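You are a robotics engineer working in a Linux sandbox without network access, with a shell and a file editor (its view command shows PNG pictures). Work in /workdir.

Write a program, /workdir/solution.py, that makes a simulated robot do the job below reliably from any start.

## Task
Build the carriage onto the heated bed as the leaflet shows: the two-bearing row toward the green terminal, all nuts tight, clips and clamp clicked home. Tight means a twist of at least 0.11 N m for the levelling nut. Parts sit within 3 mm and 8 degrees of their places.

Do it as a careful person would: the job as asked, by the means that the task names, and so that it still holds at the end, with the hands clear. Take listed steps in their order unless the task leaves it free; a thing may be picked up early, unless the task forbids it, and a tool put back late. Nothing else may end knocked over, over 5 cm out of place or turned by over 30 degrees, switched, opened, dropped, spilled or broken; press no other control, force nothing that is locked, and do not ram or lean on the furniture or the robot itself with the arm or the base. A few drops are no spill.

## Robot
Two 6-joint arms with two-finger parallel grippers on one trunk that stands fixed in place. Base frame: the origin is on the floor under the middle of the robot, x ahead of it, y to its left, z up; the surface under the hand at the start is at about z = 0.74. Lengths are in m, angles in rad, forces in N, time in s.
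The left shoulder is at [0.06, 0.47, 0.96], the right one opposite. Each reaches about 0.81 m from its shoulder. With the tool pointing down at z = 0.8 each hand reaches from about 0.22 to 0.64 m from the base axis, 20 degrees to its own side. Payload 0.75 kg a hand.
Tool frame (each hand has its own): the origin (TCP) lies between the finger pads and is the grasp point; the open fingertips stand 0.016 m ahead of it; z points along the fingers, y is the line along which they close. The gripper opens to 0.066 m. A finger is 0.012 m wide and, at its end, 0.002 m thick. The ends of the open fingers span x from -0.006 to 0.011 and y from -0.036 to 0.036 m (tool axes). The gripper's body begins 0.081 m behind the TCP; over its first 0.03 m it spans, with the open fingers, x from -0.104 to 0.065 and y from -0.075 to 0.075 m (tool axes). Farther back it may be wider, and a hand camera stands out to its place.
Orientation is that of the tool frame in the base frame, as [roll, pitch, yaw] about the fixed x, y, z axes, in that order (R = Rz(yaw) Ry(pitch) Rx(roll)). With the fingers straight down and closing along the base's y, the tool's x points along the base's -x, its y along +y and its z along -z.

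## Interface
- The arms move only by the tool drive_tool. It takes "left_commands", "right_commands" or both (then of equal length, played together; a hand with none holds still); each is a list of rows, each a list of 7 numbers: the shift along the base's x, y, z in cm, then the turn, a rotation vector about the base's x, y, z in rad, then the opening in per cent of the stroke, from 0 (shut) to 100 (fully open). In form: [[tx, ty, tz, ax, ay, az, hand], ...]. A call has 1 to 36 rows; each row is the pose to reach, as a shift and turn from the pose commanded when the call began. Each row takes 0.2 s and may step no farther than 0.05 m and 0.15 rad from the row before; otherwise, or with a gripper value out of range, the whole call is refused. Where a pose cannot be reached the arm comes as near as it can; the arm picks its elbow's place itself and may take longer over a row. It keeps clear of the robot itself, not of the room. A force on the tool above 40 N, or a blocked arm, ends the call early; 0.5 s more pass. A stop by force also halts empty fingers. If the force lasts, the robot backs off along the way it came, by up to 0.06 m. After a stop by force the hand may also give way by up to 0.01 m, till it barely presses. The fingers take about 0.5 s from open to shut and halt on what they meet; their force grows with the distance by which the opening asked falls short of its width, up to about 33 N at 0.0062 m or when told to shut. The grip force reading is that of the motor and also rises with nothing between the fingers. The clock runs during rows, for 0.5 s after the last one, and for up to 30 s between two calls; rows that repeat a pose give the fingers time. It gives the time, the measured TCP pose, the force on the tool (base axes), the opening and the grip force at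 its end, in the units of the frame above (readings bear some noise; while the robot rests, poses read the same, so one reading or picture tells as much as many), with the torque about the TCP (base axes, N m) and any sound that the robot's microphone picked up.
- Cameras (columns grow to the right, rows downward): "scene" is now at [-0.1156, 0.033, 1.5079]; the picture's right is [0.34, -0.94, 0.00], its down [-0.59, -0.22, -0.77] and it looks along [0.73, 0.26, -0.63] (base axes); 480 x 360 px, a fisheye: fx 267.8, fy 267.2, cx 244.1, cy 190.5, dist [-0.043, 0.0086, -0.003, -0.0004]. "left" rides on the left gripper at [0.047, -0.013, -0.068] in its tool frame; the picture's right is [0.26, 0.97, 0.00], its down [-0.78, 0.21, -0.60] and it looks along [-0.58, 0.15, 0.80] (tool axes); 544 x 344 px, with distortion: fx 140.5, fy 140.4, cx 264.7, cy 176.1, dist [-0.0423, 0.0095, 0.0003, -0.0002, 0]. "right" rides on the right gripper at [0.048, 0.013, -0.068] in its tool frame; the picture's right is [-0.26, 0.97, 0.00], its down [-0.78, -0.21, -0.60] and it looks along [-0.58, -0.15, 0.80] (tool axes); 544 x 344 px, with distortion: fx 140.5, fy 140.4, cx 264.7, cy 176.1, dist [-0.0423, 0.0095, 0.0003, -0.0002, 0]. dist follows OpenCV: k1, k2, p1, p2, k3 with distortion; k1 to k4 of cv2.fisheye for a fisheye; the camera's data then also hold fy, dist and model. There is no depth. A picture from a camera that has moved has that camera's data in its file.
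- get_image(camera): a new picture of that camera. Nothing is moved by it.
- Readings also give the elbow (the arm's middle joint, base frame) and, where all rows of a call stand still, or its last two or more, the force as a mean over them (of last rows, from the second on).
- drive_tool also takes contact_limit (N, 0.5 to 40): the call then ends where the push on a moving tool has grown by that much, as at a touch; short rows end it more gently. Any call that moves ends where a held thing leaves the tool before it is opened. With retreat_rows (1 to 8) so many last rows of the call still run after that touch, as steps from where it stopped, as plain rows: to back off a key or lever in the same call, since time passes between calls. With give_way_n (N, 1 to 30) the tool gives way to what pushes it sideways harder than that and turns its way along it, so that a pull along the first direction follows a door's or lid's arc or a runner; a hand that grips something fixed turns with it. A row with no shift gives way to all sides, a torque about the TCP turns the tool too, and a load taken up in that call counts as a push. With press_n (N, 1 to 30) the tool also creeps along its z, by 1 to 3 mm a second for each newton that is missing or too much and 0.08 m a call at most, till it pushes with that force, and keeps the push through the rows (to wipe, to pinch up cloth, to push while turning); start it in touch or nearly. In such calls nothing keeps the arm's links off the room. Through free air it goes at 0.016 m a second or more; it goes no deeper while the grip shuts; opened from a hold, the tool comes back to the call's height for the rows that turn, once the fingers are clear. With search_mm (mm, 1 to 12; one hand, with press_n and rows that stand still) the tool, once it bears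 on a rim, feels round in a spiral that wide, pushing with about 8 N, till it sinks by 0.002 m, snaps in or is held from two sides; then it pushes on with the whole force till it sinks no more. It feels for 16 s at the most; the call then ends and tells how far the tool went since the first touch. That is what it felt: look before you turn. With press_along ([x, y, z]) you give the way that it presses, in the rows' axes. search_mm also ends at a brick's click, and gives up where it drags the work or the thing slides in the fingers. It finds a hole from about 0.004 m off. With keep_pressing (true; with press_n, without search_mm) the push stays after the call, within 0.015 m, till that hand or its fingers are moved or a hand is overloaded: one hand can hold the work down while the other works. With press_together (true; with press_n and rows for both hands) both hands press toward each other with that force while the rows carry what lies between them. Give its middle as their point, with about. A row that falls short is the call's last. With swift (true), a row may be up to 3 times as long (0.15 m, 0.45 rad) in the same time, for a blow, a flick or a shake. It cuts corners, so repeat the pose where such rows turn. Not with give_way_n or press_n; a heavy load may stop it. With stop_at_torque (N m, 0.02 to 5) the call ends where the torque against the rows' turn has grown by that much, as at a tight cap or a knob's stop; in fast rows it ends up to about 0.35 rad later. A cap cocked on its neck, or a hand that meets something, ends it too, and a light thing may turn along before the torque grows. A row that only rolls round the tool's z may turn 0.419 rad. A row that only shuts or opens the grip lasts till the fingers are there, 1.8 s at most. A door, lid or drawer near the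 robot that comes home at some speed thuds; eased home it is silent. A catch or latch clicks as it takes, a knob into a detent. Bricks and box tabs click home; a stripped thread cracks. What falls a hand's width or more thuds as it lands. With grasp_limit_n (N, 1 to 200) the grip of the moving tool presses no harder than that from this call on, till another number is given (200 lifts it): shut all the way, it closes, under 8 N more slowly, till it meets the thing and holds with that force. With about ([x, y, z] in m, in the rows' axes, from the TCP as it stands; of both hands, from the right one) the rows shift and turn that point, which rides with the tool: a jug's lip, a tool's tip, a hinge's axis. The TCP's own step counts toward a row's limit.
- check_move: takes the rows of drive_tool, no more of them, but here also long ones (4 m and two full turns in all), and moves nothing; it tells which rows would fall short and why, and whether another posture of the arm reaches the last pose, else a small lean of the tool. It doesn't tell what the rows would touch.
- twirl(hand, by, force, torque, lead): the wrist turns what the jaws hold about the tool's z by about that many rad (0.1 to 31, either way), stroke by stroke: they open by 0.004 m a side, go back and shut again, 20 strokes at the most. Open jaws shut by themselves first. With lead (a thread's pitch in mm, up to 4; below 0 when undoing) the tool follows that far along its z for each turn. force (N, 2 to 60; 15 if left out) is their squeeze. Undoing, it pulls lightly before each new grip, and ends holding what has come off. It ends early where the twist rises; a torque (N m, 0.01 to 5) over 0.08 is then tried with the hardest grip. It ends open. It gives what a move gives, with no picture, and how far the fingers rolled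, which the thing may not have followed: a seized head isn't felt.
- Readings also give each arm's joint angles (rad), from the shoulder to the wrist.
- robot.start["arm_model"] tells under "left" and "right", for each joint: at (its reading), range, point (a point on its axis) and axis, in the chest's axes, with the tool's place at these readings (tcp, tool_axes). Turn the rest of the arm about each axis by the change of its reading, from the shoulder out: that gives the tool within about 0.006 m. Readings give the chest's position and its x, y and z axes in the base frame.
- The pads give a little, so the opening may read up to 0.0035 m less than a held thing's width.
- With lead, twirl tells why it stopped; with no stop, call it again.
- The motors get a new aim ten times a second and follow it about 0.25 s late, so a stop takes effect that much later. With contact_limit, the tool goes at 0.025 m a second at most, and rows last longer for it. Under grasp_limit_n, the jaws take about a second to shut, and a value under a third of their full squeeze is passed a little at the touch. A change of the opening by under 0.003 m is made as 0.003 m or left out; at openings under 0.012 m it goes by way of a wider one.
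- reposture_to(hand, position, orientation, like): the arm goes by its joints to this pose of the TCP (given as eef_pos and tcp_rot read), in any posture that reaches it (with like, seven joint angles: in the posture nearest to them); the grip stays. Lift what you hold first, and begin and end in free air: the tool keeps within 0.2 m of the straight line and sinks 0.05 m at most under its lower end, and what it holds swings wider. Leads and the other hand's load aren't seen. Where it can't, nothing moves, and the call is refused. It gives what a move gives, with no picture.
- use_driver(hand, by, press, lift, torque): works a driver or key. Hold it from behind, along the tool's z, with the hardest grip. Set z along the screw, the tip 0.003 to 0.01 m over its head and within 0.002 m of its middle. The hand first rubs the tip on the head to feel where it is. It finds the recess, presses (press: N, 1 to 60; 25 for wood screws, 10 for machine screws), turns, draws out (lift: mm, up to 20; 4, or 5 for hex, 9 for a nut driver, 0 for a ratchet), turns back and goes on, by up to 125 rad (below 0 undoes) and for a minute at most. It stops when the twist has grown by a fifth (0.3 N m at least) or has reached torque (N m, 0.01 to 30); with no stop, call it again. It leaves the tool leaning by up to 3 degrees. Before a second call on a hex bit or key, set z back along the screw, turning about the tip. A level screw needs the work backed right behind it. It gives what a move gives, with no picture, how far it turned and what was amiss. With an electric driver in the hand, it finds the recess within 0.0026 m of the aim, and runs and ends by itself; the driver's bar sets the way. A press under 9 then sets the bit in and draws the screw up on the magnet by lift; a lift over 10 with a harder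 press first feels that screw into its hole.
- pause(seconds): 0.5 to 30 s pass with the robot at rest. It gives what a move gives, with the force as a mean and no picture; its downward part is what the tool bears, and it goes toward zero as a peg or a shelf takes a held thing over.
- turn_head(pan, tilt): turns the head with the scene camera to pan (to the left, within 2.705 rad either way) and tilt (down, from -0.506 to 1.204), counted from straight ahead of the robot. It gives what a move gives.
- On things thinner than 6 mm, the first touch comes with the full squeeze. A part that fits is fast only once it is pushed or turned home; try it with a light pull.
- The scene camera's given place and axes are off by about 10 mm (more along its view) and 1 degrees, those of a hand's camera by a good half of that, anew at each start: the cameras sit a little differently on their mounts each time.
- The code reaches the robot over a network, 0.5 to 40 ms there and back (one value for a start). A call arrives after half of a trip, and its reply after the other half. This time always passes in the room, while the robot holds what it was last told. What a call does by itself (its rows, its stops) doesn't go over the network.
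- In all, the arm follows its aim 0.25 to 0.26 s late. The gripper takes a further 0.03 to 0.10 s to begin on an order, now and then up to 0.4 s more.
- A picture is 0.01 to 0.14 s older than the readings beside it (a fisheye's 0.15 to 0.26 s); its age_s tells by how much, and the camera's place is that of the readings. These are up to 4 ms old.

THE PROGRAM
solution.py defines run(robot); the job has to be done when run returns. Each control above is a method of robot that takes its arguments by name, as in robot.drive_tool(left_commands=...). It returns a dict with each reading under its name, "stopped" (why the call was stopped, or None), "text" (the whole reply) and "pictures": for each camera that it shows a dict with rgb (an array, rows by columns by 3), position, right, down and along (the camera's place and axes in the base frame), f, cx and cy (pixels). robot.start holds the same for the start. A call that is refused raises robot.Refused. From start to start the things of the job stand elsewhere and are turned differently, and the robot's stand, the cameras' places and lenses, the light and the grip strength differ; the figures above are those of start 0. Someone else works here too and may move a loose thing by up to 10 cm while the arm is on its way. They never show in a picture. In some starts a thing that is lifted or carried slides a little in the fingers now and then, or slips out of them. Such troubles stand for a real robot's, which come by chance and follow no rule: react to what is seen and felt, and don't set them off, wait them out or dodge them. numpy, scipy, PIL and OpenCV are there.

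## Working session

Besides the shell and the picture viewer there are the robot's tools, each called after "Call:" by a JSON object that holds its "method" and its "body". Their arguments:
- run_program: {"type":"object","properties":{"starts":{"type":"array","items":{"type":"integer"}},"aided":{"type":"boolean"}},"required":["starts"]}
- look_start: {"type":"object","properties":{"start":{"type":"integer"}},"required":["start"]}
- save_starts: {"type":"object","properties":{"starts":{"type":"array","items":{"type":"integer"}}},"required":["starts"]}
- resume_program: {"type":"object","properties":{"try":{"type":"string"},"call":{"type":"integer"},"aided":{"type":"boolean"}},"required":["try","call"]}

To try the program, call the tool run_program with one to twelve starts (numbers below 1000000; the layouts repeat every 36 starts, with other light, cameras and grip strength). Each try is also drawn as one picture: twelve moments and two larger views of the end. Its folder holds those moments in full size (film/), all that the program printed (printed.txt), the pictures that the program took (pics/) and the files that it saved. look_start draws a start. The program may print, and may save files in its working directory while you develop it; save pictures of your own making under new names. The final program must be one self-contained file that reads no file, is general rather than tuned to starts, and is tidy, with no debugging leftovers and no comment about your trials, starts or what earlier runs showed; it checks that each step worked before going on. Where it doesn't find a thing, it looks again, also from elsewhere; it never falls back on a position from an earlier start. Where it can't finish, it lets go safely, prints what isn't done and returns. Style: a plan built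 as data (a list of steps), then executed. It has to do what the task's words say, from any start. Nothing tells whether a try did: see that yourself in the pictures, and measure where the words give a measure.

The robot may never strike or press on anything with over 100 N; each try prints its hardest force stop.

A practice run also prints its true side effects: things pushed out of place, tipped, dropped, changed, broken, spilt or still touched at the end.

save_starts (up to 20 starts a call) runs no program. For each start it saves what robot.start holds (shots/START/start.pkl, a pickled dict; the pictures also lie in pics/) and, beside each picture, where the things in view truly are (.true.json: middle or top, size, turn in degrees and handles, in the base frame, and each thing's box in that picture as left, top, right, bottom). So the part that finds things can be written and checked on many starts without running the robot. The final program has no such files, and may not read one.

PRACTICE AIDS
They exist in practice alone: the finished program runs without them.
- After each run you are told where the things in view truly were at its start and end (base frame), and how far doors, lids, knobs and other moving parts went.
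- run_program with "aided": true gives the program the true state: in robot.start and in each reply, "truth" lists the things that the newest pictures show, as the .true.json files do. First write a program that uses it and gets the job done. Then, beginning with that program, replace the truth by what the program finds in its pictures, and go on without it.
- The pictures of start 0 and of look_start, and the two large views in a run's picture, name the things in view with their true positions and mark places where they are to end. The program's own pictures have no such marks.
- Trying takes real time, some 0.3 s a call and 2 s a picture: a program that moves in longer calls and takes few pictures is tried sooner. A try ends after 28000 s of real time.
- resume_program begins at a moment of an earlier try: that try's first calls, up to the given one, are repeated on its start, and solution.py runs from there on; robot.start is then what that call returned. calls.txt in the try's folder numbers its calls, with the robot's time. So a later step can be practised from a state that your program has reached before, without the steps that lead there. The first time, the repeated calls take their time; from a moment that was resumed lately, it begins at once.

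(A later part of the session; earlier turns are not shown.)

```bash
cd /workdir && cat src/b_pictures.py src/c_parts.py
```

```text
# ---------------------------------------------------------------- pictures

MAT_SIZE = np.array([0.38, 0.58])
GRID_STEP, GRID_MARGIN = 0.05, 0.0046
MAT_COLOUR = np.array([78.0, 114.0, 84.0])


def is_mat(rgb):
    r, g, b = np.moveaxis(rgb + 1, -1, 0)
    return (g > 1.18 * r) & (g > 1.14 * b)


def is_wood(rgb):
    r, g, b = np.moveaxis(rgb, -1, 0)
    return (r > 1.05 * g) & (r < 1.6 * g) & (g > 1.25 * b) & (r > 120)


def is_table(rgb):
    return is_mat(rgb) | is_wood(rgb)


def given_pose(picture):
    u, _, v = np.linalg.svd(np.array([picture[k] for k in ("right", "down", "along")], float).T)
    return Pose(picture["position"], u @ v)


class Shot:
    """A picture with its lens and the camera's pose."""

    def __init__(self, picture, pose=None, joints=None):
        self.raw = np.asarray(picture["rgb"], np.uint8)
        self.rgb = self.raw.astype(np.float32)
        self.pose = pose or given_pose(picture)
        self.joints = joints
        self.fisheye = picture["model"] == "fisheye"
        self.f = np.array([picture["f"], picture["fy"]], float)
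        self.c = np.array([picture["cx"], picture["cy"]], float) - 0.5
        self.dist = np.array(picture["dist"], float)
        self.size = np.array(self.raw.shape[1::-1])
        self.hidden = np.zeros(self.raw.shape[:2], bool)

    def project(self, points, pose=None):
        pose = pose or self.pose
        c = (points - pose.p) @ pose.R
        n = np.clip(c[..., :2] / np.maximum(c[..., 2:], 1e-4), -4, 4)
        k, r2 = self.dist, (n * n).sum(-1, keepdims=True) + 1e-12
        if self.fisheye:
            a = np.arctan(np.sqrt(r2))
            n = n * a * (1 + k[0] * a ** 2 + k[1] * a ** 4 + k[2] * a ** 6 + k[3] * a ** 8) / np.sqrt(r2)
        else:
            p = k[[3, 2]]
            n = n * (1 + k[0] * r2 + k[1] * r2 ** 2 + 2 * (n * p).sum(-1, keepdims=True)) + p * r2
        return n * self.f + self.c

    def inside(self, uv, margin=2):
        return ((uv > margin) & (uv < self.size - 1 - margin)).all(-1)

    def hide(self, points):
        """Mark what a convex body covers."""
        points = points[((points - self.pose.p) @ self.pose.R)[:, 2] > 0.004]
        if len(points):
            mask, hull = self.hidden.astype(np.uint8), cv2.convexHull(np.round(self.project(points)).astype(np.int32))
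            self.hidden = cv2.polylines(cv2.fillConvexPoly(mask, hull, 1), [hull], True, 1, 5) > 0

    def covered(self, bodies):
        """A copy in which these convex bodies are marked."""
        shot = copy(self)
        for points in bodies:
            shot.hide(points)
        return shot

    def without(self, bodies):
        """A copy in which these convex bodies are marked and painted over."""
        shot = self.covered(bodies)
        shot.rgb = np.where((shot.hidden & ~self.hidden)[..., None], MAT_COLOUR.astype(np.float32), self.rgb)
        return shot

    def shows(self, points):
        uv = self.project(points)
        u, v = np.moveaxis(np.clip(np.round(uv), 0, self.size - 1).astype(int), -1, 0)
        return self.inside(uv) & ~self.hidden[v, u] & ((points - self.pose.p) @ self.pose.R[:, 2] > 0.01)

    @staticmethod
    def sample(image, uv):
        flat_uv = uv.reshape(-1, 2).astype(np.float32)
        count = len(flat_uv)
        padded = np.zeros((count // 512 + 1, 512, 2), np.float32)
        padded.reshape(-1, 2)[:count] = flat_uv
        out = cv2.remap(image, padded, None, cv2.INTER_LINEAR, borderMode=cv2.BORDER_REPLICATE)
        return out.reshape((-1,) + image.shape[2:])[:count].reshape(uv.shape[:-1] + image.shape[2:])

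    def profiles(self, image, ends, reach, along=8):
        """Mean profiles of an image across short pieces of line, (n, 2, 3), from their left to their right."""
        share = (np.arange(along)[:, None] + 0.5) / along
        uv = self.project(ends[:, :1] + share * (ends[:, 1:] - ends[:, :1]))
        way = uv[:, -1] - uv[:, 0]
        normal = way[:, ::-1] * [-1, 1] / (norm(way)[:, None] + 1e-9)
        offsets = np.arange(-reach - 3, reach + 3.01, 0.5)
        spots = uv[:, :, None] + normal[:, None, None] * offsets[:, None]
        return self.sample(image, spots).mean(1), offsets, normal

    def balance(self, mat):
        """Scale the colours so that the mat has its reference colour; False if it is hardly seen."""
        x, y = np.meshgrid(np.arange(0.02, 0.37, 0.006), np.arange(0.02, 0.57, 0.006))
        uv = self.project(mat @ np.c_[x.ravel(), y.ravel(), 0 * x.ravel()])
        uv = uv[self.inside(uv)]
        raw = self.raw.astype(np.float32)
        colours = self.sample(cv2.GaussianBlur(raw, (0, 0), 1.5), uv)
        r, g, b = colours.T
        green = colours[(g > 1.08 * r) & (g > 1.05 * b) & (g > 35) & (g < 2.4 * r) & (b > 0.55 * r)]
        if len(green) < 60:
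            return False
        gain = (MAT_COLOUR / np.median(green, 0)).astype(np.float32)
        glare = np.clip((raw - 235) / 15, 0, 1) * (raw.min(2, keepdims=True) > 90)
        self.rgb = raw * (gain + (gain.max() - gain) * glare)
        return True

    def mat_mask(self):
        smooth = cv2.GaussianBlur(self.rgb, (0, 0), 1.2) / MAT_COLOUR.astype(np.float32) + 0.02
        r, g, b = smooth.transpose(2, 0, 1)
        return (np.abs(r / g - 1) < 0.16) & (np.abs(b / g - 1) < 0.14) & (g > 0.5) & (g < 1.6)


def peaks(response, offsets):
    """Sub-pixel offset, height and index of each row's peak, and whether it is a true peak."""
    rows = np.arange(len(response))
    j = 6 + np.argmax(response[:, 6:-6], 1)
    a, b, c = response[rows, j - 1], response[rows, j], response[rows, j + 1]
    shift = 0.25 * (a - c) / np.minimum(a - 2 * b + c, -1e-9)
    return offsets[j] + np.clip(shift, -0.25, 0.25), b, j, (b >= a) & (b >= c)


def pieces(a, b, length):
    """The line from a to b cut into pieces of about that length, as (n, 2, 3)."""
    points = np.linspace(a, b, max(1, int(round(norm(np.subtract(b, a)) / length))) + 1)
    return np.stack([points[:-1], points[1:]], 1)


def outline(corners, length):
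    return np.concatenate([pieces(a, b, length) for a, b in zip(corners, np.roll(corners, -1, 0))])


class Marks:
    """Where pieces of a model's lines were found in one picture."""

    def __init__(self, shot, points, world, offset, normal, weight=1.0):
        self.shot, self.points, self.normal = shot, points, normal
        self.weight = np.broadcast_to(weight, offset.shape)
        self.uv = shot.project(world) + offset[:, None] * normal

    def errors(self, pose, camera=None):
        miss = self.shot.project(pose @ self.points, camera) - self.uv
        return (miss * self.normal).sum(1) * self.weight


def solve(errors, x, spread, scale, rounds=6):
    """Robust Gauss-Newton; x has a prior of that spread around zero."""
    x = np.array(x, float)
    for _ in range(rounds):
        r = errors(x)
        J = np.stack([(errors(x + 1e-5 * e) - r) / 1e-5 for e in np.eye(len(x))], 1)
        w = 1 / (1 + (r / scale) ** 2) / scale ** 2
        H = J.T @ (J * w[:, None]) + np.diag(1 / np.square(spread))
        step = np.linalg.solve(H, -J.T @ (r * w) - x / np.square(spread))
        x += step
        if np.abs(step).max() < 1e-5:
            break
    return x


# ---------------------------------------------------------------- the mat as a gauge for the arms

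MAT_BORDER = outline(np.array([[0, 0, 0], [1, 0, 0], [1, 1, 0], [0, 1, 0]]) * [*MAT_SIZE, 0], 0.02)
MAT_GRID = np.concatenate(
    [pieces((x, 0.0171, 0), (x, 0.5671, 0), 0.025) for x in GRID_MARGIN + GRID_STEP * np.arange(1, 8)]
    + [pieces((0.0171, y, 0), (0.3671, y, 0), 0.025) for y in GRID_MARGIN + GRID_STEP * np.arange(1, 12)])


def in_view(shot, pose, ends, farthest, shortest=5):
    world = pose @ ends
    uv = shot.project(world)
    keep = (shot.inside(uv, 4).all(1) & (norm(world.mean(1) - shot.pose.p) < farthest)
            & (norm(uv[:, 1] - uv[:, 0]) > shortest))
    return ends[keep], world[keep]


def border_marks(shot, mat, reach):
    """The mat's edge against the wooden table."""
    ends, world = in_view(shot, mat, MAT_BORDER, 0.45, 3)
    colours, offsets, normal = shot.profiles(shot.rgb, world, reach)
    response = gaussian_filter1d(colours[..., 0], 1.5, order=1)
    response *= np.roll(is_mat(colours) & (colours[..., 1] > 50), 6, 1) * np.roll(is_wood(colours), -5, 1)
    offset, height, _, found = peaks(response, offsets)
    k = found & (height > 4)
    return Marks(shot, ends[k].mean(1), world[k].mean(1), offset[k], normal[k], 0.4)


def grid_marks(shot, mat, reach):
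    """The faint lines printed on the mat."""
    if not hasattr(shot, "ridges"):
        clear = cv2.erode(shot.mat_mask().astype(np.uint8), np.ones((5, 5))).astype(np.float32)
        level = np.log(shot.rgb.sum(2) + 10)
        around = cv2.GaussianBlur(level * clear, (0, 0), 3.5) / (cv2.GaussianBlur(clear, (0, 0), 3.5) + 1e-6)
        shot.ridges = np.dstack([(level - around) * clear, clear]).astype(np.float16)
    ends, world = in_view(shot, mat, MAT_GRID, 0.26, 8)
    both, offsets, normal = shot.profiles(shot.ridges.astype(np.float32), world, reach, 24)
    offset, height, j, found = peaks(gaussian_filter1d(both[..., 0], 1.8), offsets)
    clear = np.take_along_axis(both[..., 1], j[:, None] + np.arange(-4, 5), 1).min(1) > 0.75
    k = found & clear & (height > 0.005)
    return Marks(shot, ends[k].mean(1), world[k].mean(1), offset[k], normal[k], np.minimum(height[k] / 0.02, 1))


def find_mat(shot):
    """The mat's pose from a scene picture, to a centimetre or two, or None."""
    step = 0.004
    x, y = np.meshgrid(np.arange(0.1, 0.9, step), np.arange(-0.6, 0.6, step), indexing="ij")
    r, g, b = np.moveaxis(shot.sample(shot.rgb, shot.project(np.dstack([x, y, 0 * x + TABLE]))), 2, 0)
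    green = ((g > 1.12 * r) & (g > 1.08 * b) & (g > 35)).astype(np.float32)
    best = (0.2, None)
    size = np.round(MAT_SIZE / step).astype(int)
    for yaw in np.radians(np.arange(-12, 13, 2)):
        turn = cv2.getRotationMatrix2D((green.shape[1] / 2, green.shape[0] / 2), -np.degrees(yaw), 1)
        turned = cv2.warpAffine(green, turn, green.shape[::-1])
        fill = cv2.matchTemplate(turned, np.ones(size, np.float32), cv2.TM_CCORR) / size.prod()
        if fill.max() > best[0]:
            rows, cols = np.nonzero(fill > 0.997 * fill.max())
            col, row = cv2.invertAffineTransform(turn) @ [cols.mean(), rows.mean(), 1]
            best = (fill.max(), flat(0.1 + (row - 0.5) * step, -0.6 + (col - 0.5) * step, yaw))
    return best[1]


class Calibration:
    """An arm's joint offsets, its sag, its stand's lean and its camera's seat on the hand."""

    SPREAD = np.r_[0.02, 0.01, 0.01, 0.05, 0.05, 0.05, [0.008] * 3, 0.005, 0.005, 0.012,
                   0.005, 0.005, [0.002] * 3, 0.003, 0.003]

    def __init__(self, side, picture, tool):
        self.side, self.nominal = side, tool.inv() @ given_pose(picture)
        self.set(np.zeros(len(self.SPREAD)))

    def set(self, x):
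        self.x = x
        self.mount = Pose(self.nominal.p + self.nominal.R @ x[9:12], self.nominal.R @ rot_of(x[6:9]))
        self.stand = Pose().turned([x[12], x[13], 0], SHOULDER[self.side]).shifted(x[14:17])

    def offsets(self, q):
        load = np.sin([q[1] + 0.2, q[1] + q[2]])
        return self.x[:6] + [0, self.x[17] * load[0], self.x[18] * load[1], 0, 0, 0]

    def tool(self, joints):
        return self.stand @ forward(self.side, joints + self.offsets(joints))

    def camera(self, joints):
        return self.tool(joints) @ self.mount

    def joints_for(self, pose):
        q = inverse(self.side, self.stand.inv() @ pose)
        return None if q is None else q - self.offsets(q)


def calibrate(rigs, shots, rough_mat, reaches=(45, 25, 12, 6, 5, 3, 2, 2)):
    """Fit the arms' calibrations and the mat's pose to the mat's lines; gives the mat and the share that fits."""
    spread = np.concatenate([rig.SPREAD for rig in rigs] + [[0.03, 0.03, 0.05]])

    def unpack(x):
        for rig, part in zip(rigs, np.split(x[:-3], len(rigs))):
            rig.set(part)
        return flat(*(rough_mat.p[:2] + x[-3:-1]), rough_mat.yaw + x[-1])

    def errors(x):
        mat = unpack(x)
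        return np.concatenate([m.errors(mat, rig.camera(m.shot.joints)) for rig, m in marks])

    x = np.concatenate([rig.x for rig in rigs] + [np.zeros(3)])
    for reach in reaches:
        mat, marks = unpack(x), []
        for rig in rigs:
            for shot in shots[rig.side]:
                shot.pose = rig.camera(shot.joints)
                if reach > 10:
                    shot.balance(mat)
                marks.append((rig, border_marks(shot, mat, reach)))
                if reach < 6:
                    marks.append((rig, grid_marks(shot, mat, reach)))
        x = solve(errors, x, spread, max(0.25, reach / 10), 4)
    good = np.abs(errors(x)) < 0.5
    return unpack(x), good.mean() if good.sum() > 200 else 0.0


# ---------------------------------------------------------------- shapes of the small parts

def prism(section, low, high, axis=2, tone=1.0):
    """Faces (corners in mm, tone) of an anticlockwise section drawn out along an axis."""
    rings = [np.roll(np.c_[section, np.full(len(section), z)], axis + 1, 1) for z in (low, high)]
    sides = [np.array([rings[0][i - 1], rings[0][i], rings[1][i], rings[1][i - 1]]) for i in range(len(section))]
    return [(face, tone) for face in [rings[0][::-1], rings[1]] + sides]


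def disc(radius, count=16):
    a = np.arange(count) * 2 * np.pi / count
    return radius * np.c_[np.cos(a), np.sin(a)]


def rectangle(x0, x1, y0, y1):
    return np.array([[x0, y0], [x1, y0], [x1, y1], [x0, y1]], float)


def cloud(faces, step=3.0):
    """Points (m) along the faces' edges and diagonals."""
    lines = [(a, b) for face, _ in faces for i, a in enumerate(face) for b in (face[i - 1], face.mean(0))]
    points = np.concatenate([np.linspace(a, b, int(norm(b - a) / step) + 2) for a, b in lines])
    return points[np.unique(np.round(points / step * 1.5), axis=0, return_index=True)[1]] / 1000


def redness(rgb):
    return rgb[..., 0] - 1.35 * rgb[..., 1]


def tealness(rgb):
    r, g, b = np.moveaxis(rgb, -1, 0)
    return np.min([(g + b) / 2 - 1.45 * r, 4 * g - 3.6 * b, 10 * b - 5.6 * g], 0)


def yellowness(rgb):
    r, g, b = np.moveaxis(rgb, -1, 0)
    return np.minimum(r, 3 * g - 2 * r) - 1.5 * b


def greyness(rgb):
    r, g, b = np.moveaxis(rgb, -1, 0)
    return 4 * np.minimum(b - 0.76 * g, r - 0.84 * g)


class Kind:
    """A kind of small part: its faces and colour, and the ways it can lie on the table."""

    def __init__(self, name, count, colour, faces, marks, rests):
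        self.name, self.count, self.colour = name, count, colour
        self.points = cloud(faces)
        self.radius = norm(self.points).max()
        self.rests = [Pose(-(self.points @ R[2]).min() * UP, R) for R in map(rot_of, rests)]
        self.layers = np.r_[np.zeros(len(faces)), np.ones(len(marks))]
        faces, tones = zip(*(faces + marks))
        self.corners = np.concatenate(faces) / 1000
< truncated lines 346-351 >
...    shades = np.eye(len(faces)) if colour is greyness else matte
        self.paints = np.pad(np.c_[np.ones(len(faces)), shades], ((1, 0), (0, 0))).astype(np.float32)

    def draw(self, shot, pose, corner, size, fine=4):
        """The part in a window of a picture: per pixel its cover, then the terms of its shading."""
        rays = self.middles - pose.inv() @ shot.pose.p
        uv = np.round(((shot.project(pose @ self.corners) - corner + 0.5) * fine - 0.5) * 16).astype(np.int32)
        outlines = np.split(uv, self.splits)
        labels = np.zeros((size[1] * fine, size[0] * fine), np.uint8)
        for i in np.argsort(self.layers - norm(rays)):
            if rays[i] @ self.normals[i] < 0:
                cv2.fillPoly(labels, [outlines[i]], int(i) + 1, cv2.LINE_8, 4)
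        return cv2.resize(self.paints.take(labels, 0), tuple(size), interpolation=cv2.INTER_AREA)

    def fit(self, shots, pose, motions, stages=((2.0, 0.008), (1.2, 0.005), (0.7, 0.003), (0.7, 0.003))):
        """Move the pose until the drawn part matches the pictures; gives it and the agreement, 0 to 1."""
        x = np.zeros(len(motions))
        for blur, margin in stages:
            windows = [Window(self, shot, nudged(pose, x @ motions), blur, margin) for shot in shots]
            windows = [window for window in windows if window.shown > 0.3]
            if not windows:
                return pose, 0.0

            def errors(x):
                return np.concatenate([w.errors(nudged(pose, x @ motions)) for w in windows])

            steps = 0.0005 * blur / (norm(motions[:, :3]) + self.radius * norm(motions[:, 3:]))
            J = np.stack([(errors(x + e) - errors(x - e)) / 2 for e in np.diag(steps)], 1) / steps
            change = np.linalg.solve(J.T @ J + 0.002 * np.eye(len(x)), -J.T @ errors(x) - 0.002 * x)
            x = x + np.clip(change, -4 * steps, 4 * steps)
        pose = nudged(pose, x @ motions)
        return pose, np.median([w.agreement(pose) for w in windows])


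QUARTER = np.pi / 2
CLIP_SECTION = np.array([[14.5, -12], [14.5, 12], [-14.5, 12], [-14.5, -12], [-13, -12], [-11, -10], [-11, 8],
                         [11, 8], [11, -10], [13, -12]])
SPACER = Kind("spacer", 4, redness, prism(disc(7.5), -9, 9), prism(disc(2.75, 8), -9, 9, tone=0.1)[:2],
              [(0, 0, 0), (0, QUARTER, 0)])
NUT = Kind("nut", 4, redness, prism(disc(7), -8.5, -1.5) + prism(disc(18.9, 24), -1.5, 8.5),
           prism(disc(4, 8), -8.5, 8.5, tone=0.0)[:2], [(0, 0, 0), (0, QUARTER, 0), (0, np.pi, 0)])
BEARING = Kind("bearing", 3, greyness, prism(disc(7.5), -22.5, 22.5, 0), prism(disc(6, 8), -22.5, 22.5, 0, 0.0)[:2],
               [(0, 0, 0), (0, QUARTER, 0)])
CLIP = Kind("clip", 3, tealness, prism(CLIP_SECTION, -7, 7, 0), [],
            [(0, QUARTER, 0), (0, 0, 0), (0, np.pi, 0), (QUARTER, 0, 0)])
CLAMP = Kind("clamp", 1, yellowness, prism(rectangle(-15, 15, -6, 6), -9, 9),
             prism(rectangle(-9, 9, -3.5, 3.5), -9, 0, tone=0.4)[:1]
             + prism(rectangle(-15, 15, -1.5, 1.5), 0, 9, tone=0.4)[1:2]
             + prism(rectangle(-1.5, 1.5, 2, 9), -15, 15, 0, 0.4)[:2],
             [(QUARTER, 0, 0), (0, 0, 0), (0, np.pi, 0), (0, QUARTER, 0)])
KINDS = [NUT, SPACER, CLIP, CLAMP, BEARING]


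# ---------------------------------------------------------------- finding the small parts

def blurred(image, sigma):
    return cv2.GaussianBlur(image.astype(np.float32), (0, 0), sigma).reshape(image.shape)


class Window:
    """The surroundings of a part in one picture, to be compared with drawings of it."""

    def __init__(self, kind, shot, pose, blur, margin):
        uv = shot.project(pose @ kind.corners)
        margin = int(margin * shot.f[0] / norm(pose.p - shot.pose.p) + 3)
        self.kind, self.shot, self.blur = kind, shot, blur
        self.corner = np.clip(np.floor(uv.min(0)) - margin, 0, shot.size - 4).astype(int)
        end = np.clip(np.ceil(uv.max(0)) + margin + 1, self.corner + 4, shot.size).astype(int)
        self.size, cut = end - self.corner, np.s_[self.corner[1]:end[1], self.corner[0]:end[0]]
        hull = cv2.convexHull(np.round(uv - self.corner).astype(np.int32))
        inner = cv2.fillConvexPoly(np.zeros(self.size[::-1], np.uint8), hull, 1)
        score = kind.colour(shot.rgb[cut])
        if kind is BEARING:
            self.image, around, seen = shot.rgb[cut], cv2.erode(1 - inner, np.ones((3, 3))), ~shot.hidden[cut]
        else:
            self.image, around = score[..., None], cv2.dilate(score, np.ones((3, 3))) < 0
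            seen = ~shot.hidden[cut] | (cv2.erode(score, np.ones((3, 3))) > 12)
        weight = [blurred(around[..., None] * a, 2) + 1e-3 * blurred(around[..., None] * a, 9) for a in (self.image, 1)]
        self.back = weight[0] / (weight[1] + 1e-9)
        self.shown = (seen * inner).sum() / max(cv2.contourArea(hull), inner.sum(), 1)
        self.used = (seen & (cv2.polylines(inner, [hull], True, 1, 2 * margin) > 0))[..., None]
        self.energy = (self.compare(self.back) ** 2).sum()
        self.scale = np.sqrt(self.energy + 20 * self.used.sum() + 1)

    def compare(self, drawn):
        return blurred((np.maximum(drawn, 0) - np.maximum(self.image, 0)) * self.used, self.blur).ravel()

    def errors(self, pose):
        drawn = blurred(self.kind.draw(self.shot, pose, self.corner, self.size), 0.7 if self.kind is BEARING else 1.0)
        behind = (1 - drawn[..., :1]) * self.back
        used = self.used[..., 0] & (drawn[..., 0] > 0.3)
        A = drawn[used, 1:].astype(float)
        shading = np.linalg.solve(A.T @ A + 0.5 * np.eye(A.shape[1]), A.T @ (self.image - behind)[used])
        return self.compare(drawn[..., 1:] @ shading + behind) / self.scale

    def agreement(self, pose):
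        unexplained = self.energy / self.scale ** 2
        return (unexplained - (self.errors(pose) ** 2).sum()) / max(unexplained, 0.7)


def clearest(shots, point, radius, count, farthest=0.3):
    """The nearest pictures that show a ball round the point."""
    ball = point + radius * np.r_[np.eye(3), -np.eye(3)[:2], np.zeros((1, 3))]
    near = [s for s in shots if norm(s.pose.p - point) < farthest and s.shows(ball).all()]
    return sorted(near, key=lambda s: norm(s.pose.p - point))[:count]


def sliding(kind, pose):
    """The motions that show in a part which lies on something level."""
    spins = kind in (SPACER, NUT) and abs(pose.R[2, 2]) > 0.9 or kind is BEARING and abs(pose.R[2, 0]) > 0.9
    return leeway(0.01, 0, 0, 0 if spins else 0.3)


def best_first(fits):
    return sorted(fits, key=lambda fit: -fit[1])


def recognise(kind, shots, spot, rests):
    """The best fitting pose of a part that lies near a spot, and its fit."""
    shots, tried = clearest(shots, spot + rests[0].p, 0.7 * kind.radius, 4), [(Pose(spot) @ rests[0], 0.0)]
    for _ in range(2 * bool(shots)):
        for rest in rests:
            turns = 1 if len(sliding(kind, rest)) == 2 else 16
            centred = rest.shifted(-(rest @ kind.points).mean(0) * [1, 1, 0])
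            poses = [Pose(spot, rot_z(a)) @ centred for a in np.arange(turns) * 2 * np.pi / turns]
            windows = [Window(kind, s, poses[0], 1.5, 0.012) for s in shots]
            poses.sort(key=lambda pose: -sum(w.agreement(pose) for w in windows))
            tried += [kind.fit(shots, pose, sliding(kind, rest)) for pose in poses[:3]]
        tried = best_first(kind.fit(shots, pose, sliding(kind, pose)) for pose, _ in best_first(tried)[:3])
        if not 0.5 < tried[0][1] < 0.93:
            break
        spot = np.r_[(tried[0][0] @ kind.points).mean(0)[:2], spot[2]]
    return tried[0]


class Map:
    """A grid over the table, for pictures laid flat on a level plane."""

    STEP = 0.002
    X, Y = np.meshgrid(np.arange(0.16, 0.84, STEP), np.arange(-0.56, 0.56, STEP), indexing="ij")
    XY = np.dstack([X, Y])

    @staticmethod
    def mosaic(shots, z, farthest=0.3):
        """Each cell's median colour over the pictures that show it; the mat's colour where none does."""
        points = np.dstack([Map.XY, 0 * Map.X + z])
        layers = np.full((len(shots), *points.shape), 999, np.int16)
        for shot, layer in zip(shots, layers):
            near = norm(points - shot.pose.p) < np.minimum(farthest, 2.2 * (shot.pose.p[2] - z))
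            near[near] = shot.shows(points[near])
            layer[near] = shot.sample(shot.rgb, shot.project(points[near])).round()
        layers.sort(0)
        count = (layers < 999).sum(0)[None]
        middle = sum(np.take_along_axis(layers, i, 0)[0] for i in ((count - 1) // 2, count // 2)) / 2
        return np.where(count[0] > 0, middle, MAT_COLOUR).astype(np.float32), count[0, ..., 0] > 0


GRID = np.dstack([Map.XY, 0 * Map.X + TABLE])


def at(layer, points):
    i, j = np.moveaxis(np.clip(np.round(cells(points)), 0, np.array(Map.X.shape) - 1).astype(int), -1, 0)
    return layer[i, j]


def cells(points):
    return (points[..., :2] - Map.XY[0, 0]) / Map.STEP


def find_parts(kind, shots, mosaic, floor, region, rests):
    """Poses and fits of what looks like parts of a kind in a region of the map; best first."""
    blobs = blurred(np.clip(kind.colour(mosaic), 0, 30), 0.55 * kind.radius / Map.STEP) * region
    found = []
    for _ in range(kind.count + 8):
        if blobs.max() < (12 if kind is NUT else 1.5):
            break
        spot = np.dstack([Map.XY, floor]).reshape(-1, 3)[np.argmax(blobs)]
        blobs[norm(Map.XY - spot[:2]) < 1.5 * kind.radius] = 0
        found.append(recognise(kind, shots, spot, rests))
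    return best_first(found)


# ---------------------------------------------------------------- the bed, the plate and the bearings' rack

SCREWS = np.array([[-0.07, -0.07, 0], [0.07, -0.07, 0], [0.07, 0.07, 0], [-0.07, 0.07, 0]])
CRADLES = np.array([[-0.03, 0.03, 0], [0.03, 0.03, 0], [0, -0.03, 0]])
TERMINAL = rectangle(-15, 15, 70, 82)
H_OUTLINE = np.array([[57, -47.5], [57, -83], [83, -83], [83, 83], [57, 83], [57, 47.5]])
CROSS_OUTLINE = np.array([[10, -11], [10, -4], [26, -4], [26, 4], [10, 4], [10, 11]])


def greenness(rgb):
    r, g, b = np.moveaxis(rgb, -1, 0)
    return np.minimum(g - 1.7 * b, g - 1.5 * r)


def lightness(rgb):
    return np.clip(greyness(rgb) / 20, 0, 1) * np.clip((rgb[..., 1] - 85) / 25, 0, 1)


def darkness(rgb):
    return np.clip(greyness(rgb) / 8 + 0.5, 0, 1) * np.clip((115 - rgb[..., 1]) / 25, 0, 1)


class Board:
    """A flat thing: patches (outline in mm, colour test, weight) to find it by, and an outline to fit it by."""

    def __init__(self, name, top, patches, corners):
        self.name, self.top, self.patches, self.count = name, top, patches, 1
        self.edges = outline(np.c_[corners, np.zeros(len(corners))] / 1000, 0.012)

    def locate(self, mosaic, region):
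        """The best matching place in a mosaic, or None."""
        tests = {test: test(mosaic).clip(0, 1).astype(np.float32) for _, test, _ in self.patches}
        best, half = (None, 0.0), 68
        for yaw in np.radians(np.arange(0, 360, 4)):
            stencils = {test: np.zeros((2 * half + 1,) * 2, np.float32) for test in tests}
            for corners, test, weight in self.patches:
                patch = (corners @ rot_z(yaw)[:2, :2].T / 1000 / Map.STEP + half)[:, ::-1]
                cv2.fillPoly(stencils[test], [np.round(patch * 16).astype(np.int32)], weight, cv2.LINE_8, 4)
            total = sum(stencil.clip(0).sum() for stencil in stencils.values())
            fit = sum(cv2.filter2D(tests[t], -1, stencils[t], borderType=cv2.BORDER_CONSTANT) for t in tests)
            fit = fit * region / total
            if fit.max() > best[1]:
                best = (flat(*Map.XY.reshape(-1, 2)[np.argmax(fit)], yaw, self.top), fit.max())
        return best[0]

    def marks(self, shot, pose, reach):
        """Where the picture shows the edges that face away from the camera or lie right under it."""
        ends, world = in_view(shot, pose, self.edges, 0.26, 3)
        outward = np.cross(world[:, 1] - world[:, 0], pose.R[:, 2])
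        facing = ((shot.pose.p - world[:, 0]) * outward).sum(1) / norm(outward) / norm(shot.pose.p - world[:, 0])
        keep = shot.shows(world).all(1)
        ends, world, facing = ends[keep], world[keep], facing[keep]
        colours, offsets, normal = shot.profiles(shot.rgb, world, reach)
        response = norm(gaussian_filter1d(np.sqrt(colours + 10), 1.5, axis=1, order=1))
        inner, outer = np.roll(colours, 5, 1), np.roll(colours, -5, 1)
        response *= lightness(inner) > 0.1 if self is PLATE else ~is_table(inner) & is_table(outer)
        offset, height, _, found = peaks(response, offsets)
        weight = np.minimum(height / 0.6, 1) * np.where(facing < 0.1, 1, 0.25)
        k = found & (height > 0.2)
        return Marks(shot, ends[k].mean(1), world[k].mean(1), offset[k], normal[k], weight[k]), ends[k]

    def shown(self, shots, pose):
        """How many pieces of its edges the pictures show, along its x and along its y."""
        views = [(shot, *in_view(shot, pose, self.edges, 0.26, 3)) for shot in shots]
        return sum(ways_of(ends[shot.shows(world).all(1)]) for shot, ends, world in views)

    def fit(self, shots, pose, motions):
        """Move the pose until the edges match the pictures; gives it and the share of those in view that do."""
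        def errors(x):
            return np.concatenate([m.errors(nudged(pose, x @ motions)) for m in marks])

        x = np.zeros(len(motions))
        for reach in (16, 9, 4, 2):
            marks, ends = zip(*(self.marks(shot, nudged(pose, x @ motions), reach) for shot in shots))
            if sum(map(len, ends)) < 8:
                return pose, 0.0
            x = solve(errors, x, np.ones(len(x)), max(0.3, reach / 8), 4)
        found, matching = nudged(pose, x @ motions), np.concatenate(ends)[np.abs(errors(x)) < 0.6]
        self.last = marks  #D
        return found, (ways_of(matching) / np.maximum(self.shown(shots, found), 4)).min()


def ways_of(ends):
    """How many pieces of line run along x and how many along y."""
    return (ends[:, 0, :2] != ends[:, 1, :2]).sum(0)


PLATE_OUTLINE = np.r_[H_OUTLINE, -H_OUTLINE]
CRADLE_OUTLINES = [np.r_[CROSS_OUTLINE, -CROSS_OUTLINE] + 1000 * c[:2] for c in CRADLES]
BED = Board("bed", TABLE + 0.003,
            [(rectangle(-96, 96, -96, 96), darkness, -1), (rectangle(-90, 90, -90, 90), darkness, 1),
             (TERMINAL, greenness, 10)],
            rectangle(-90, 90, -90, 90))
PLATE = Board("plate", TABLE + 0.0172,
              [(rectangle(-89, 89, -89, 89), lightness, -0.5), (PLATE_OUTLINE, lightness, 1)]
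              + [(c, lightness, -2) for c in CRADLE_OUTLINES] + [(c, darkness, 4) for c in CRADLE_OUTLINES],
              PLATE_OUTLINE)
RACK = Board("rack", TABLE + 0.0045,
             [(rectangle(-68, 68, -34, 34), lightness, -1), (rectangle(-56, 56, -20, 20), lightness, 1)]
             + [(rectangle(x - 7, x + 7, -22, 22), lightness, 1) for x in (-40, 0, 40)],
             rectangle(-56, 56, -20, 20))
```

```bash
cd /workdir && cat src/a_geometry.py src/d_arm.py
```

```text
"""Builds the carriage onto the heated bed: spacers, plate, nuts, bearings, clips and belt clamp.

Each arm is first gauged on the lines of the cutting mat. Parts are found by matching drawings of them to the hand
cameras' pictures. The steps are listed in PLAN at the end of the file.
"""
from collections import Counter, namedtuple
from copy import copy
from itertools import product

import cv2
import numpy as np
from scipy.ndimage import gaussian_filter1d
from scipy.optimize import linear_sum_assignment
from scipy.spatial import cKDTree
from scipy.spatial.transform import Rotation

# ---------------------------------------------------------------- geometry

TABLE = 0.74
UP = np.array([0.0, 0.0, 1.0])
DOWN = np.diag([-1.0, 1.0, -1.0])          # tool axes with the fingers straight down


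def rot_z(a):
    c, s = np.cos(a), np.sin(a)
    return np.array([[c, -s, 0], [s, c, 0], [0, 0, 1.0]])


def rot_y(a):
    c, s = np.cos(a), np.sin(a)
    return np.array([[c, 0, s], [0, 1.0, 0], [-s, 0, c]])


def rot_of(vector):
    return cv2.Rodrigues(np.asarray(vector, float))[0]


def vector_of(R):
    return Rotation.from_matrix(R).as_rotvec()


def wrap(a, period=2 * np.pi):
    return (a + period / 2) % period - period / 2


def norm(v):
    return np.linalg.norm(v, axis=-1)


def heading(a):
    return np.array([np.cos(a), np.sin(a), 0.0])


class Pose:
    """A place p and axes R (as columns); `a @ b` chains poses or maps points."""

    def __init__(self, p=(0, 0, 0), R=None):
        self.p = np.array(p, float)
        self.R = np.eye(3) if R is None else np.array(R, float)

    def __matmul__(self, other):
        if isinstance(other, Pose):
            return Pose(self.p + self.R @ other.p, self.R @ other.R)
        return np.asarray(other, float) @ self.R.T + self.p

    def inv(self):
        return Pose(-self.R.T @ self.p, self.R.T)

    def shifted(self, d):
        return Pose(self.p + d, self.R)

    def raised(self, h):
        return Pose(self.p + h * UP, self.R)

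    def turned(self, vector, about=None):
        Q = rot_of(vector)
        about = self.p if about is None else np.asarray(about, float)
        return Pose(about + Q @ (self.p - about), Q @ self.R)

    def toward(self, other, share):
        turn = rot_of(share * vector_of(other.R @ self.R.T))
        return Pose(self.p + share * (other.p - self.p), turn @ self.R)

    @property
    def yaw(self):
        return np.arctan2(self.R[1, 0], self.R[0, 0])


def flat(x, y, yaw=0.0, z=TABLE):
    return Pose((x, y, z), rot_z(yaw))


def leeway(level, height, tilt, turn):
    """Rows of shift and turn by which a pose may be off, each as large as is likely."""
    sizes = np.array([level, level, height, tilt, tilt, turn], float)
    return np.diag(sizes)[sizes > 0]


def nudged(pose, motion):
    return pose.turned(motion[3:]).shifted(motion[:3])


def tool_pose(p, yaw, lean=0.0, toward=None):
    """Fingers down at p, the camera looking along yaw, the tips leaning toward a heading."""
    toward = yaw if toward is None else toward
    return Pose(p, rot_of(lean * heading(toward - np.pi / 2)) @ rot_z(yaw) @ DOWN)


# ---------------------------------------------------------------- arm kinematics

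SHOULDER = {"left": np.array([0.06, 0.47, 0.96]), "right": np.array([0.06, -0.47, 0.96])}
UPPER_ARM, FOREARM, HAND = np.array([0.0595, 0.0, 0.3]), 0.3, 0.1998
JOINT_LOW = np.array([-3.05, -1.81, 0.40, -3.05, -1.83, -3.05])
JOINT_HIGH = np.array([3.05, 1.245, 3.10, 3.05, 2.19, 3.05])


def forward(side, q):
    upper = rot_z(q[0]) @ rot_y(q[1])
    fore = upper @ rot_y(q[2])
    R = fore @ rot_z(q[3]) @ rot_y(q[4]) @ rot_z(q[5])
    return Pose(SHOULDER[side] + upper @ UPPER_ARM + fore[:, 2] * FOREARM + R[:, 2] * HAND, R)


def inverse(side, pose):
    """Joint angles (elbow up, wrist bent down) for a tool pose, or None."""
    w = pose.p - pose.R[:, 2] * HAND - SHOULDER[side]
    upper, crank = norm(UPPER_ARM), np.arctan2(UPPER_ARM[0], UPPER_ARM[2])
    c = (w @ w - upper ** 2 - FOREARM ** 2) / (2 * upper * FOREARM)
    if abs(c) > 1:
        return None
    bend = np.arccos(c)
    waist = np.arctan2(w[1], w[0])
    lift = (np.arctan2(norm(w[:2]), w[2]) - crank
            - np.arctan2(FOREARM * np.sin(bend), upper + FOREARM * c))
    M = (rot_z(waist) @ rot_y(lift + bend + crank)).T @ pose.R
    return np.array([waist, lift, bend + crank, np.arctan2(M[1, 2], M[0, 2]),
                     np.arccos(np.clip(M[2, 2], -1, 1)), np.arctan2(M[2, 1], -M[2, 0])])


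def read_pose(reply, side):
    R = Rotation.from_euler("xyz", reply[side + "_tcp_rot"]).as_matrix()
    return Pose(reply[side + "_eef_pos"], R)


# ---------------------------------------------------------------- moving an arm

STROKE = 0.066
TRAVEL = TABLE + 0.095                                       # the tool's height on its way over the table
PLAY = np.array([3.5, 12.0, 8.0, 2.0, 3.0, 5.5]) * 1e-3      # half of each joint's dead band
STIFFNESS = np.array([43, 125, 110, 78, 37, 10.4])
ROLL = np.eye(6)[5]
TIP = np.array([0.003, 0, 0.016])
FINGER = np.array([[16, -3, 9, 2], [0, -11, 11, 8], [-20, -18, 15, 16.5], [-48, -26, 26, 25], [-76, -28, 28, 30]])
BODY = np.concatenate([cloud(prism(rectangle(*block[:4]), *block[4:]), 12) for block in (
    (-28, 28, -75, 75, -110, -76), (20, 62, -25, 25, -110, -70),
    (-120, -20, -46, 46, -140, -94), (-40, 40, -40, 40, -240, -110))])
MOTOR = np.array(list(product((-0.12,), (-0.046, 0.046), (-0.14, -0.094))))
DECK = 0.135                                                 # the robot's own body keeps the hand this far ahead


def finger(opening, sign):
    """Points on a finger in the tool's frame; FINGER holds z, least x, greatest x and thickness in mm."""
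    z = np.arange(16, -77, -4.0)
    x0, x1, thick = (np.interp(-z, -FINGER[:, 0], FINGER[:, i]) for i in (1, 2, 3))
    return np.concatenate([np.c_[x0 + a * (x1 - x0), sign * (500 * opening + b * thick), z]
                           for a in (0, 0.25, 0.5, 0.75, 1) for b in (0, 1)]) / 1000


def fingers(*openings):
    return np.concatenate([finger(opening, sign) for opening in openings for sign in (-1, 1)])


class Trouble(Exception):
    """A step did not work out."""


def jacobian(side, q):
    here = forward(side, q).p
    return np.array([forward(side, q + 1e-6 * e).p - here for e in np.eye(6)]).T / 1e-6


def sag(q):
    """How far its own weight pulls each joint off its aim."""
    fore = rot_y(q[1] + q[2])
    wrist = fore @ rot_z(q[3])
    hand = wrist @ rot_y(q[4]) @ rot_z(q[5])
    along, across = np.cross(UP, hand[:, 2]), np.cross(UP, hand[:, 0])
    return 1e-3 * np.array([0, 27.1 * np.sin(q[1] + 0.196) + 4.0 * fore[0, 2], 9.4 * fore[0, 2] + 1.5 * along[1],
                            (6.4 * along + 2.1 * across) @ fore[:, 2], (4.4 * along + 1.5 * across) @ wrist[:, 1],
                            -16.5 * across @ hand[:, 2]])


def margin_of(q):
    """How far the joints stay from their limits and the wrist from lying straight; negative if out of reach."""
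    if q is None:
        return -1.0
    return min((np.minimum(q - JOINT_LOW, JOINT_HIGH - q) * [1, 2.5, 1, 1, 1, 1]).min(), q[4] - 0.25)


def drive(robot, aims, **options):
    """Send joint aims, a list for each arm, as the rows of one call."""
    reply = robot.drive_tool(**{arm.side + "_commands": arm.rows(aims[arm]) for arm in aims}, **options)
    for arm in aims:
        arm.take(reply)
        arm.aim = aims[arm][-1].copy()
        if "is now the measured one" in reply["text"]:
            arm.aim, arm.play, arm.adrift = arm.joints.copy(), np.clip(sag(arm.joints), -PLAY, PLAY), True
    if reply["stopped"] or reply.get("heard"): say("   !", robot.n, reply["stopped"], reply.get("heard"), "is now the measured one" in reply["text"])  #D
    if reply["stopped"]:
        raise Trouble(reply["stopped"])


class Arm:
    """One arm, steered in true poses through its calibration and the sag and play of its joints."""

    def __init__(self, robot, side):
        self.robot, self.side, self.sign = robot, side, np.sign(SHOULDER[side][1])
        self.rig = Calibration(side, robot.start["pictures"][side], read_pose(robot.start, side))
        self.opening, self.play, self.bias = STROKE, np.zeros(6), np.zeros(6)
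        self.load, self.hold, self.sounds, self.adrift = None, None, "", True
        self.trying, self.failed = [], []
        self.take(robot.start)
        self.aim = inverse(side, Pose(forward(side, self.joints - sag(self.joints)).p, DOWN))

    def take(self, reply):
        self.posture = list(reply[self.side + "_joint angles"])
        q = inverse(self.side, read_pose(reply, self.side))
        if q is None:
            mirror = -self.sign
            q = np.array(self.posture)[[0, 1, 3, 4, 5, 6]] * [mirror, 1, 1, mirror, 1, mirror]
        self.joints, self.width = q, reply[self.side + "_width"]
        self.force = np.array(reply[self.side + "_ft_force"])
        self.twist = -np.dot(reply[self.side + "_ft_torque"], self.pose.R[:, 2])
        self.sounds += str(reply.get("heard") or "")

    @property
    def pose(self):
        return self.rig.tool(self.joints)

    @property
    def clicked(self):
        """Whether a part was heard to click home, and not to pop out after that."""
        return max(map(self.sounds.rfind, ("snap", "click"))) > self.sounds.rfind("pop")

    def outward(self, point):
        d = point - SHOULDER[self.side]
        return np.arctan2(d[1], d[0])

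    def slack(self, pose):
        return margin_of(self.rig.joints_for(pose))

    def strain(self, pose):
        """How awkward it is to come down from the travel height to this pose."""
        q = self.rig.joints_for(pose)
        slack = margin_of(q) if margin_of(q) < 0.06 else min(margin_of(q), self.slack(above(pose)))
        room = min((pose @ MOTOR)[:, 0].min(), (pose @ [0, 0, -HAND])[0] - 0.09) - DECK
        if slack < 0.06 or room < 0:
            return np.inf
        failures = sum(norm(pose.p - bad.p) < 0.015 and np.abs(pose.R - bad.R).max() < 0.3 for bad in self.failed)
        return 4 * max(0, 0.4 - slack) ** 2 + 0.08 * q[3] ** 2 + 15 * max(0, 0.025 - room) + 0.4 * failures

    def joints_for(self, pose):
        q = self.rig.joints_for(pose)
        if q is None:
            raise Trouble("a pose is out of reach")
        return q

    def rows(self, aims):
        start, poses = forward(self.side, self.aim), [forward(self.side, q) for q in aims]
        return [[*(100 * (pose.p - start.p)), *vector_of(pose.R @ start.R.T).round(7),
                 100 * min(1.0, self.opening / STROKE)] for pose in poses]

    def drive(self, aims, **options):
        drive(self.robot, {self: aims}, **options)

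    def anchor(self):
        """Rows count from the pose last commanded, which a stop leaves unknown: command one outright."""
        pose = forward(self.side, self.aim)
        angles = Rotation.from_matrix(pose.R).as_euler("xyz")
        self.take(self.robot.reposture_to(hand=self.side, position=pose.p.tolist(), orientation=angles.tolist(),
                                          like=self.posture))
        self.adrift = False

    def route(self, start, goal, step):
        """Joint values along a straight line with an even turn and lean; failing that, by the joints, kept aloft."""
        first, last = self.rig.joints_for(start), self.joints_for(goal)
        first = self.joints if first is None else first
        a, b = (Rotation.from_matrix(pose.R @ DOWN).as_euler("ZYX") for pose in (start, goal))
        short = wrap(b[0] - a[0])
        for turn in (short, short - np.sign(short) * 2 * np.pi):
            change = np.r_[turn, (b - a)[1:]]
            count = int(max(1, np.ceil(norm(goal.p - start.p) / step), np.ceil(norm(change) / 0.11)))
            path = [self.rig.joints_for(Pose(start.p + s * (goal.p - start.p),
                                             Rotation.from_euler("ZYX", a + s * change).as_matrix() @ DOWN))
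                    for s in np.arange(1, count + 1) / count]
            needed = min(0.02, margin_of(first), margin_of(last)) - 0.001
            if all(margin_of(q) > needed for q in path) and np.abs(np.diff([first] + path, axis=0)).max() < 0.7:
                return path
        shape = np.r_[BODY, fingers(self.opening), self.hold @ self.load.kind.points if self.load else BODY]
        floor = min((pose @ shape)[:, 2].min() for pose in (start, goal))
        path = list(np.linspace(first, last, int(np.abs(last - first).sum() / 0.11) + 2)[1:])
        for i, pose in enumerate(map(self.rig.tool, path[:-1])):
            lifted = self.rig.joints_for(pose.raised(max(0, floor - (pose @ shape)[:, 2].min())))
            path[i] = lifted if margin_of(lifted) > 0 and np.abs(lifted - path[i]).max() < 0.7 else path[i]
        say("   joint route", self.side, first, last)  #D
        return path

    def aims(self, path):
        """The aims that lead along joint values, taking up each joint's play where it turns back."""
        here, aims = self.aim + sag(self.aim) - self.play, [self.aim]
        for q in path:
            self.play, here = np.clip(self.play + 6 * (q - here), -PLAY, PLAY), q
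            aim = q - sag(q) + self.play
            a, b = forward(self.side, aims[-1]), forward(self.side, aim)
            rows = int(max(norm(b.p - a.p) / 0.04, norm(vector_of(b.R @ a.R.T)) / 0.135)) + 1
            aims += list(np.linspace(aims[-1], aim, rows + 1)[1:])
        return aims[1:]

    def follow(self, path, rest=0):
        aims = self.aims(path)
        aims += aims[-1:] * rest
        for i in range(0, len(aims), 36):
            self.drive(aims[i:i + 36])

    def move(self, *goals, step=0.03, rest=0):
        """Through free air along straight lines."""
        path, start = [], self.pose
        for goal in goals:
            if norm(goal.p - start.p) + norm(vector_of(goal.R @ start.R.T)) > 1e-4:
                path, start = path + self.route(start, goal, step), goal
        self.follow(path or [self.joints], rest)

    def travel(self, goal, **options):
        """Up to the travel height, across, and down."""
        here = above(self.pose)
        self.move(here if self.slack(here) > -0.05 else here.shifted(-0.02 * heading(self.outward(here.p))),
                  above(goal), goal, **options)

    def dip(self, goal, run_up=0.008):
        """Come down on the goal, each joint from the same side every time."""
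        heights = np.r_[run_up + 0.006, np.linspace(run_up, 0, int(np.ceil(run_up / 0.006)) + 1)]
        path = [self.joints_for(goal.raised(h)) + self.bias for h in heights]
        path[0] = path[0] - [0.008, 0, 0.01 * np.sign(path[-1][2] - path[-2][2]), 0.006, 0, 0.01]
        here, over = self.pose, self.rig.tool(path[0])
        rise = [self.joints_for(here.raised(over.p[2] - here.p[2]))] if here.p[2] < over.p[2] - 0.003 else []
        self.follow(rise + self.route(self.rig.tool(rise[0]) if rise else here, over, 0.03) + path)

    def rehearse(self, goal, times=1):
        """Dip in free air to learn the bias that the next dips have to make up for."""
        self.bias = np.zeros(6)
        for i in range(times):
            self.dip(goal)
            self.bias = self.bias + np.clip(self.joints_for(goal) - self.joints, -0.04, 0.04) / (i + 1)

    def come_down(self, goal, run_up, within):
        """Dip, and dip again until the tool is that near the goal; gives False if something is in the way."""
        unloaded, self.trying = self.force[2], [goal]
        for again in range(3):
            self.dip(goal, 0.008 if again else run_up)
            show(self, goal, "down")  #D
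            miss = self.pose.p - goal.p
            if norm(miss) < within or miss[2] > 0.009 or miss[2] > 0.004 and self.force[2] > unloaded + 5:
                break
            self.bias = self.bias + 0.7 * np.clip(self.joints_for(goal) - self.joints, -0.03, 0.03)
        return miss[2] < 0.004 and norm(miss) < 0.007

    def lower(self, goal):
        """Go on from a dip in a straight line."""
        here = self.rig.tool(self.aim + sag(self.aim) - self.play - self.bias)
        self.follow([q + self.bias for q in self.route(here, goal, 0.005)])

    def press(self, force):
        """Lean down on what is touched by about that much more."""
        harder = jacobian(self.side, self.joints).T @ (-0.6 * force * UP) / STIFFNESS
        self.drive([self.aim + harder / 2, self.aim + harder])

    def relax(self, play=0.0):
        """Aim at where the arm is, so that it no longer presses."""
        if self.adrift:
            return
        self.play = play * self.play
        aim = self.joints - sag(self.joints) + self.play
        self.drive(list(np.linspace(self.aim, aim, int(np.abs(aim - self.aim).sum() / 0.08) + 2)[1:]))

    def roll(self, angle, **options):
        """Turn the last joint alone, to that angle."""
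        by = angle - self.aim[5]
        self.drive(list(np.linspace(self.aim, self.aim + by * ROLL, int(abs(by) / 0.41) + 2)[1:]), **options)

    def grip(self, opening, force=200):
        self.opening = opening
        self.drive([self.aim], grasp_limit_n=force)
        return self.width

    def look(self, mat=None):
        picture = self.robot.get_image(camera=self.side)["pictures"][self.side]
        shot = Shot(picture, self.rig.camera(self.joints), self.joints)
        for sign in (-1, 1):
            shot.hide(self.pose @ finger(self.width, sign))
        if mat:
            shot.balance(mat)
        return shot


def above(pose):
    return pose.raised(max(0, TRAVEL - pose.p[2]))
```

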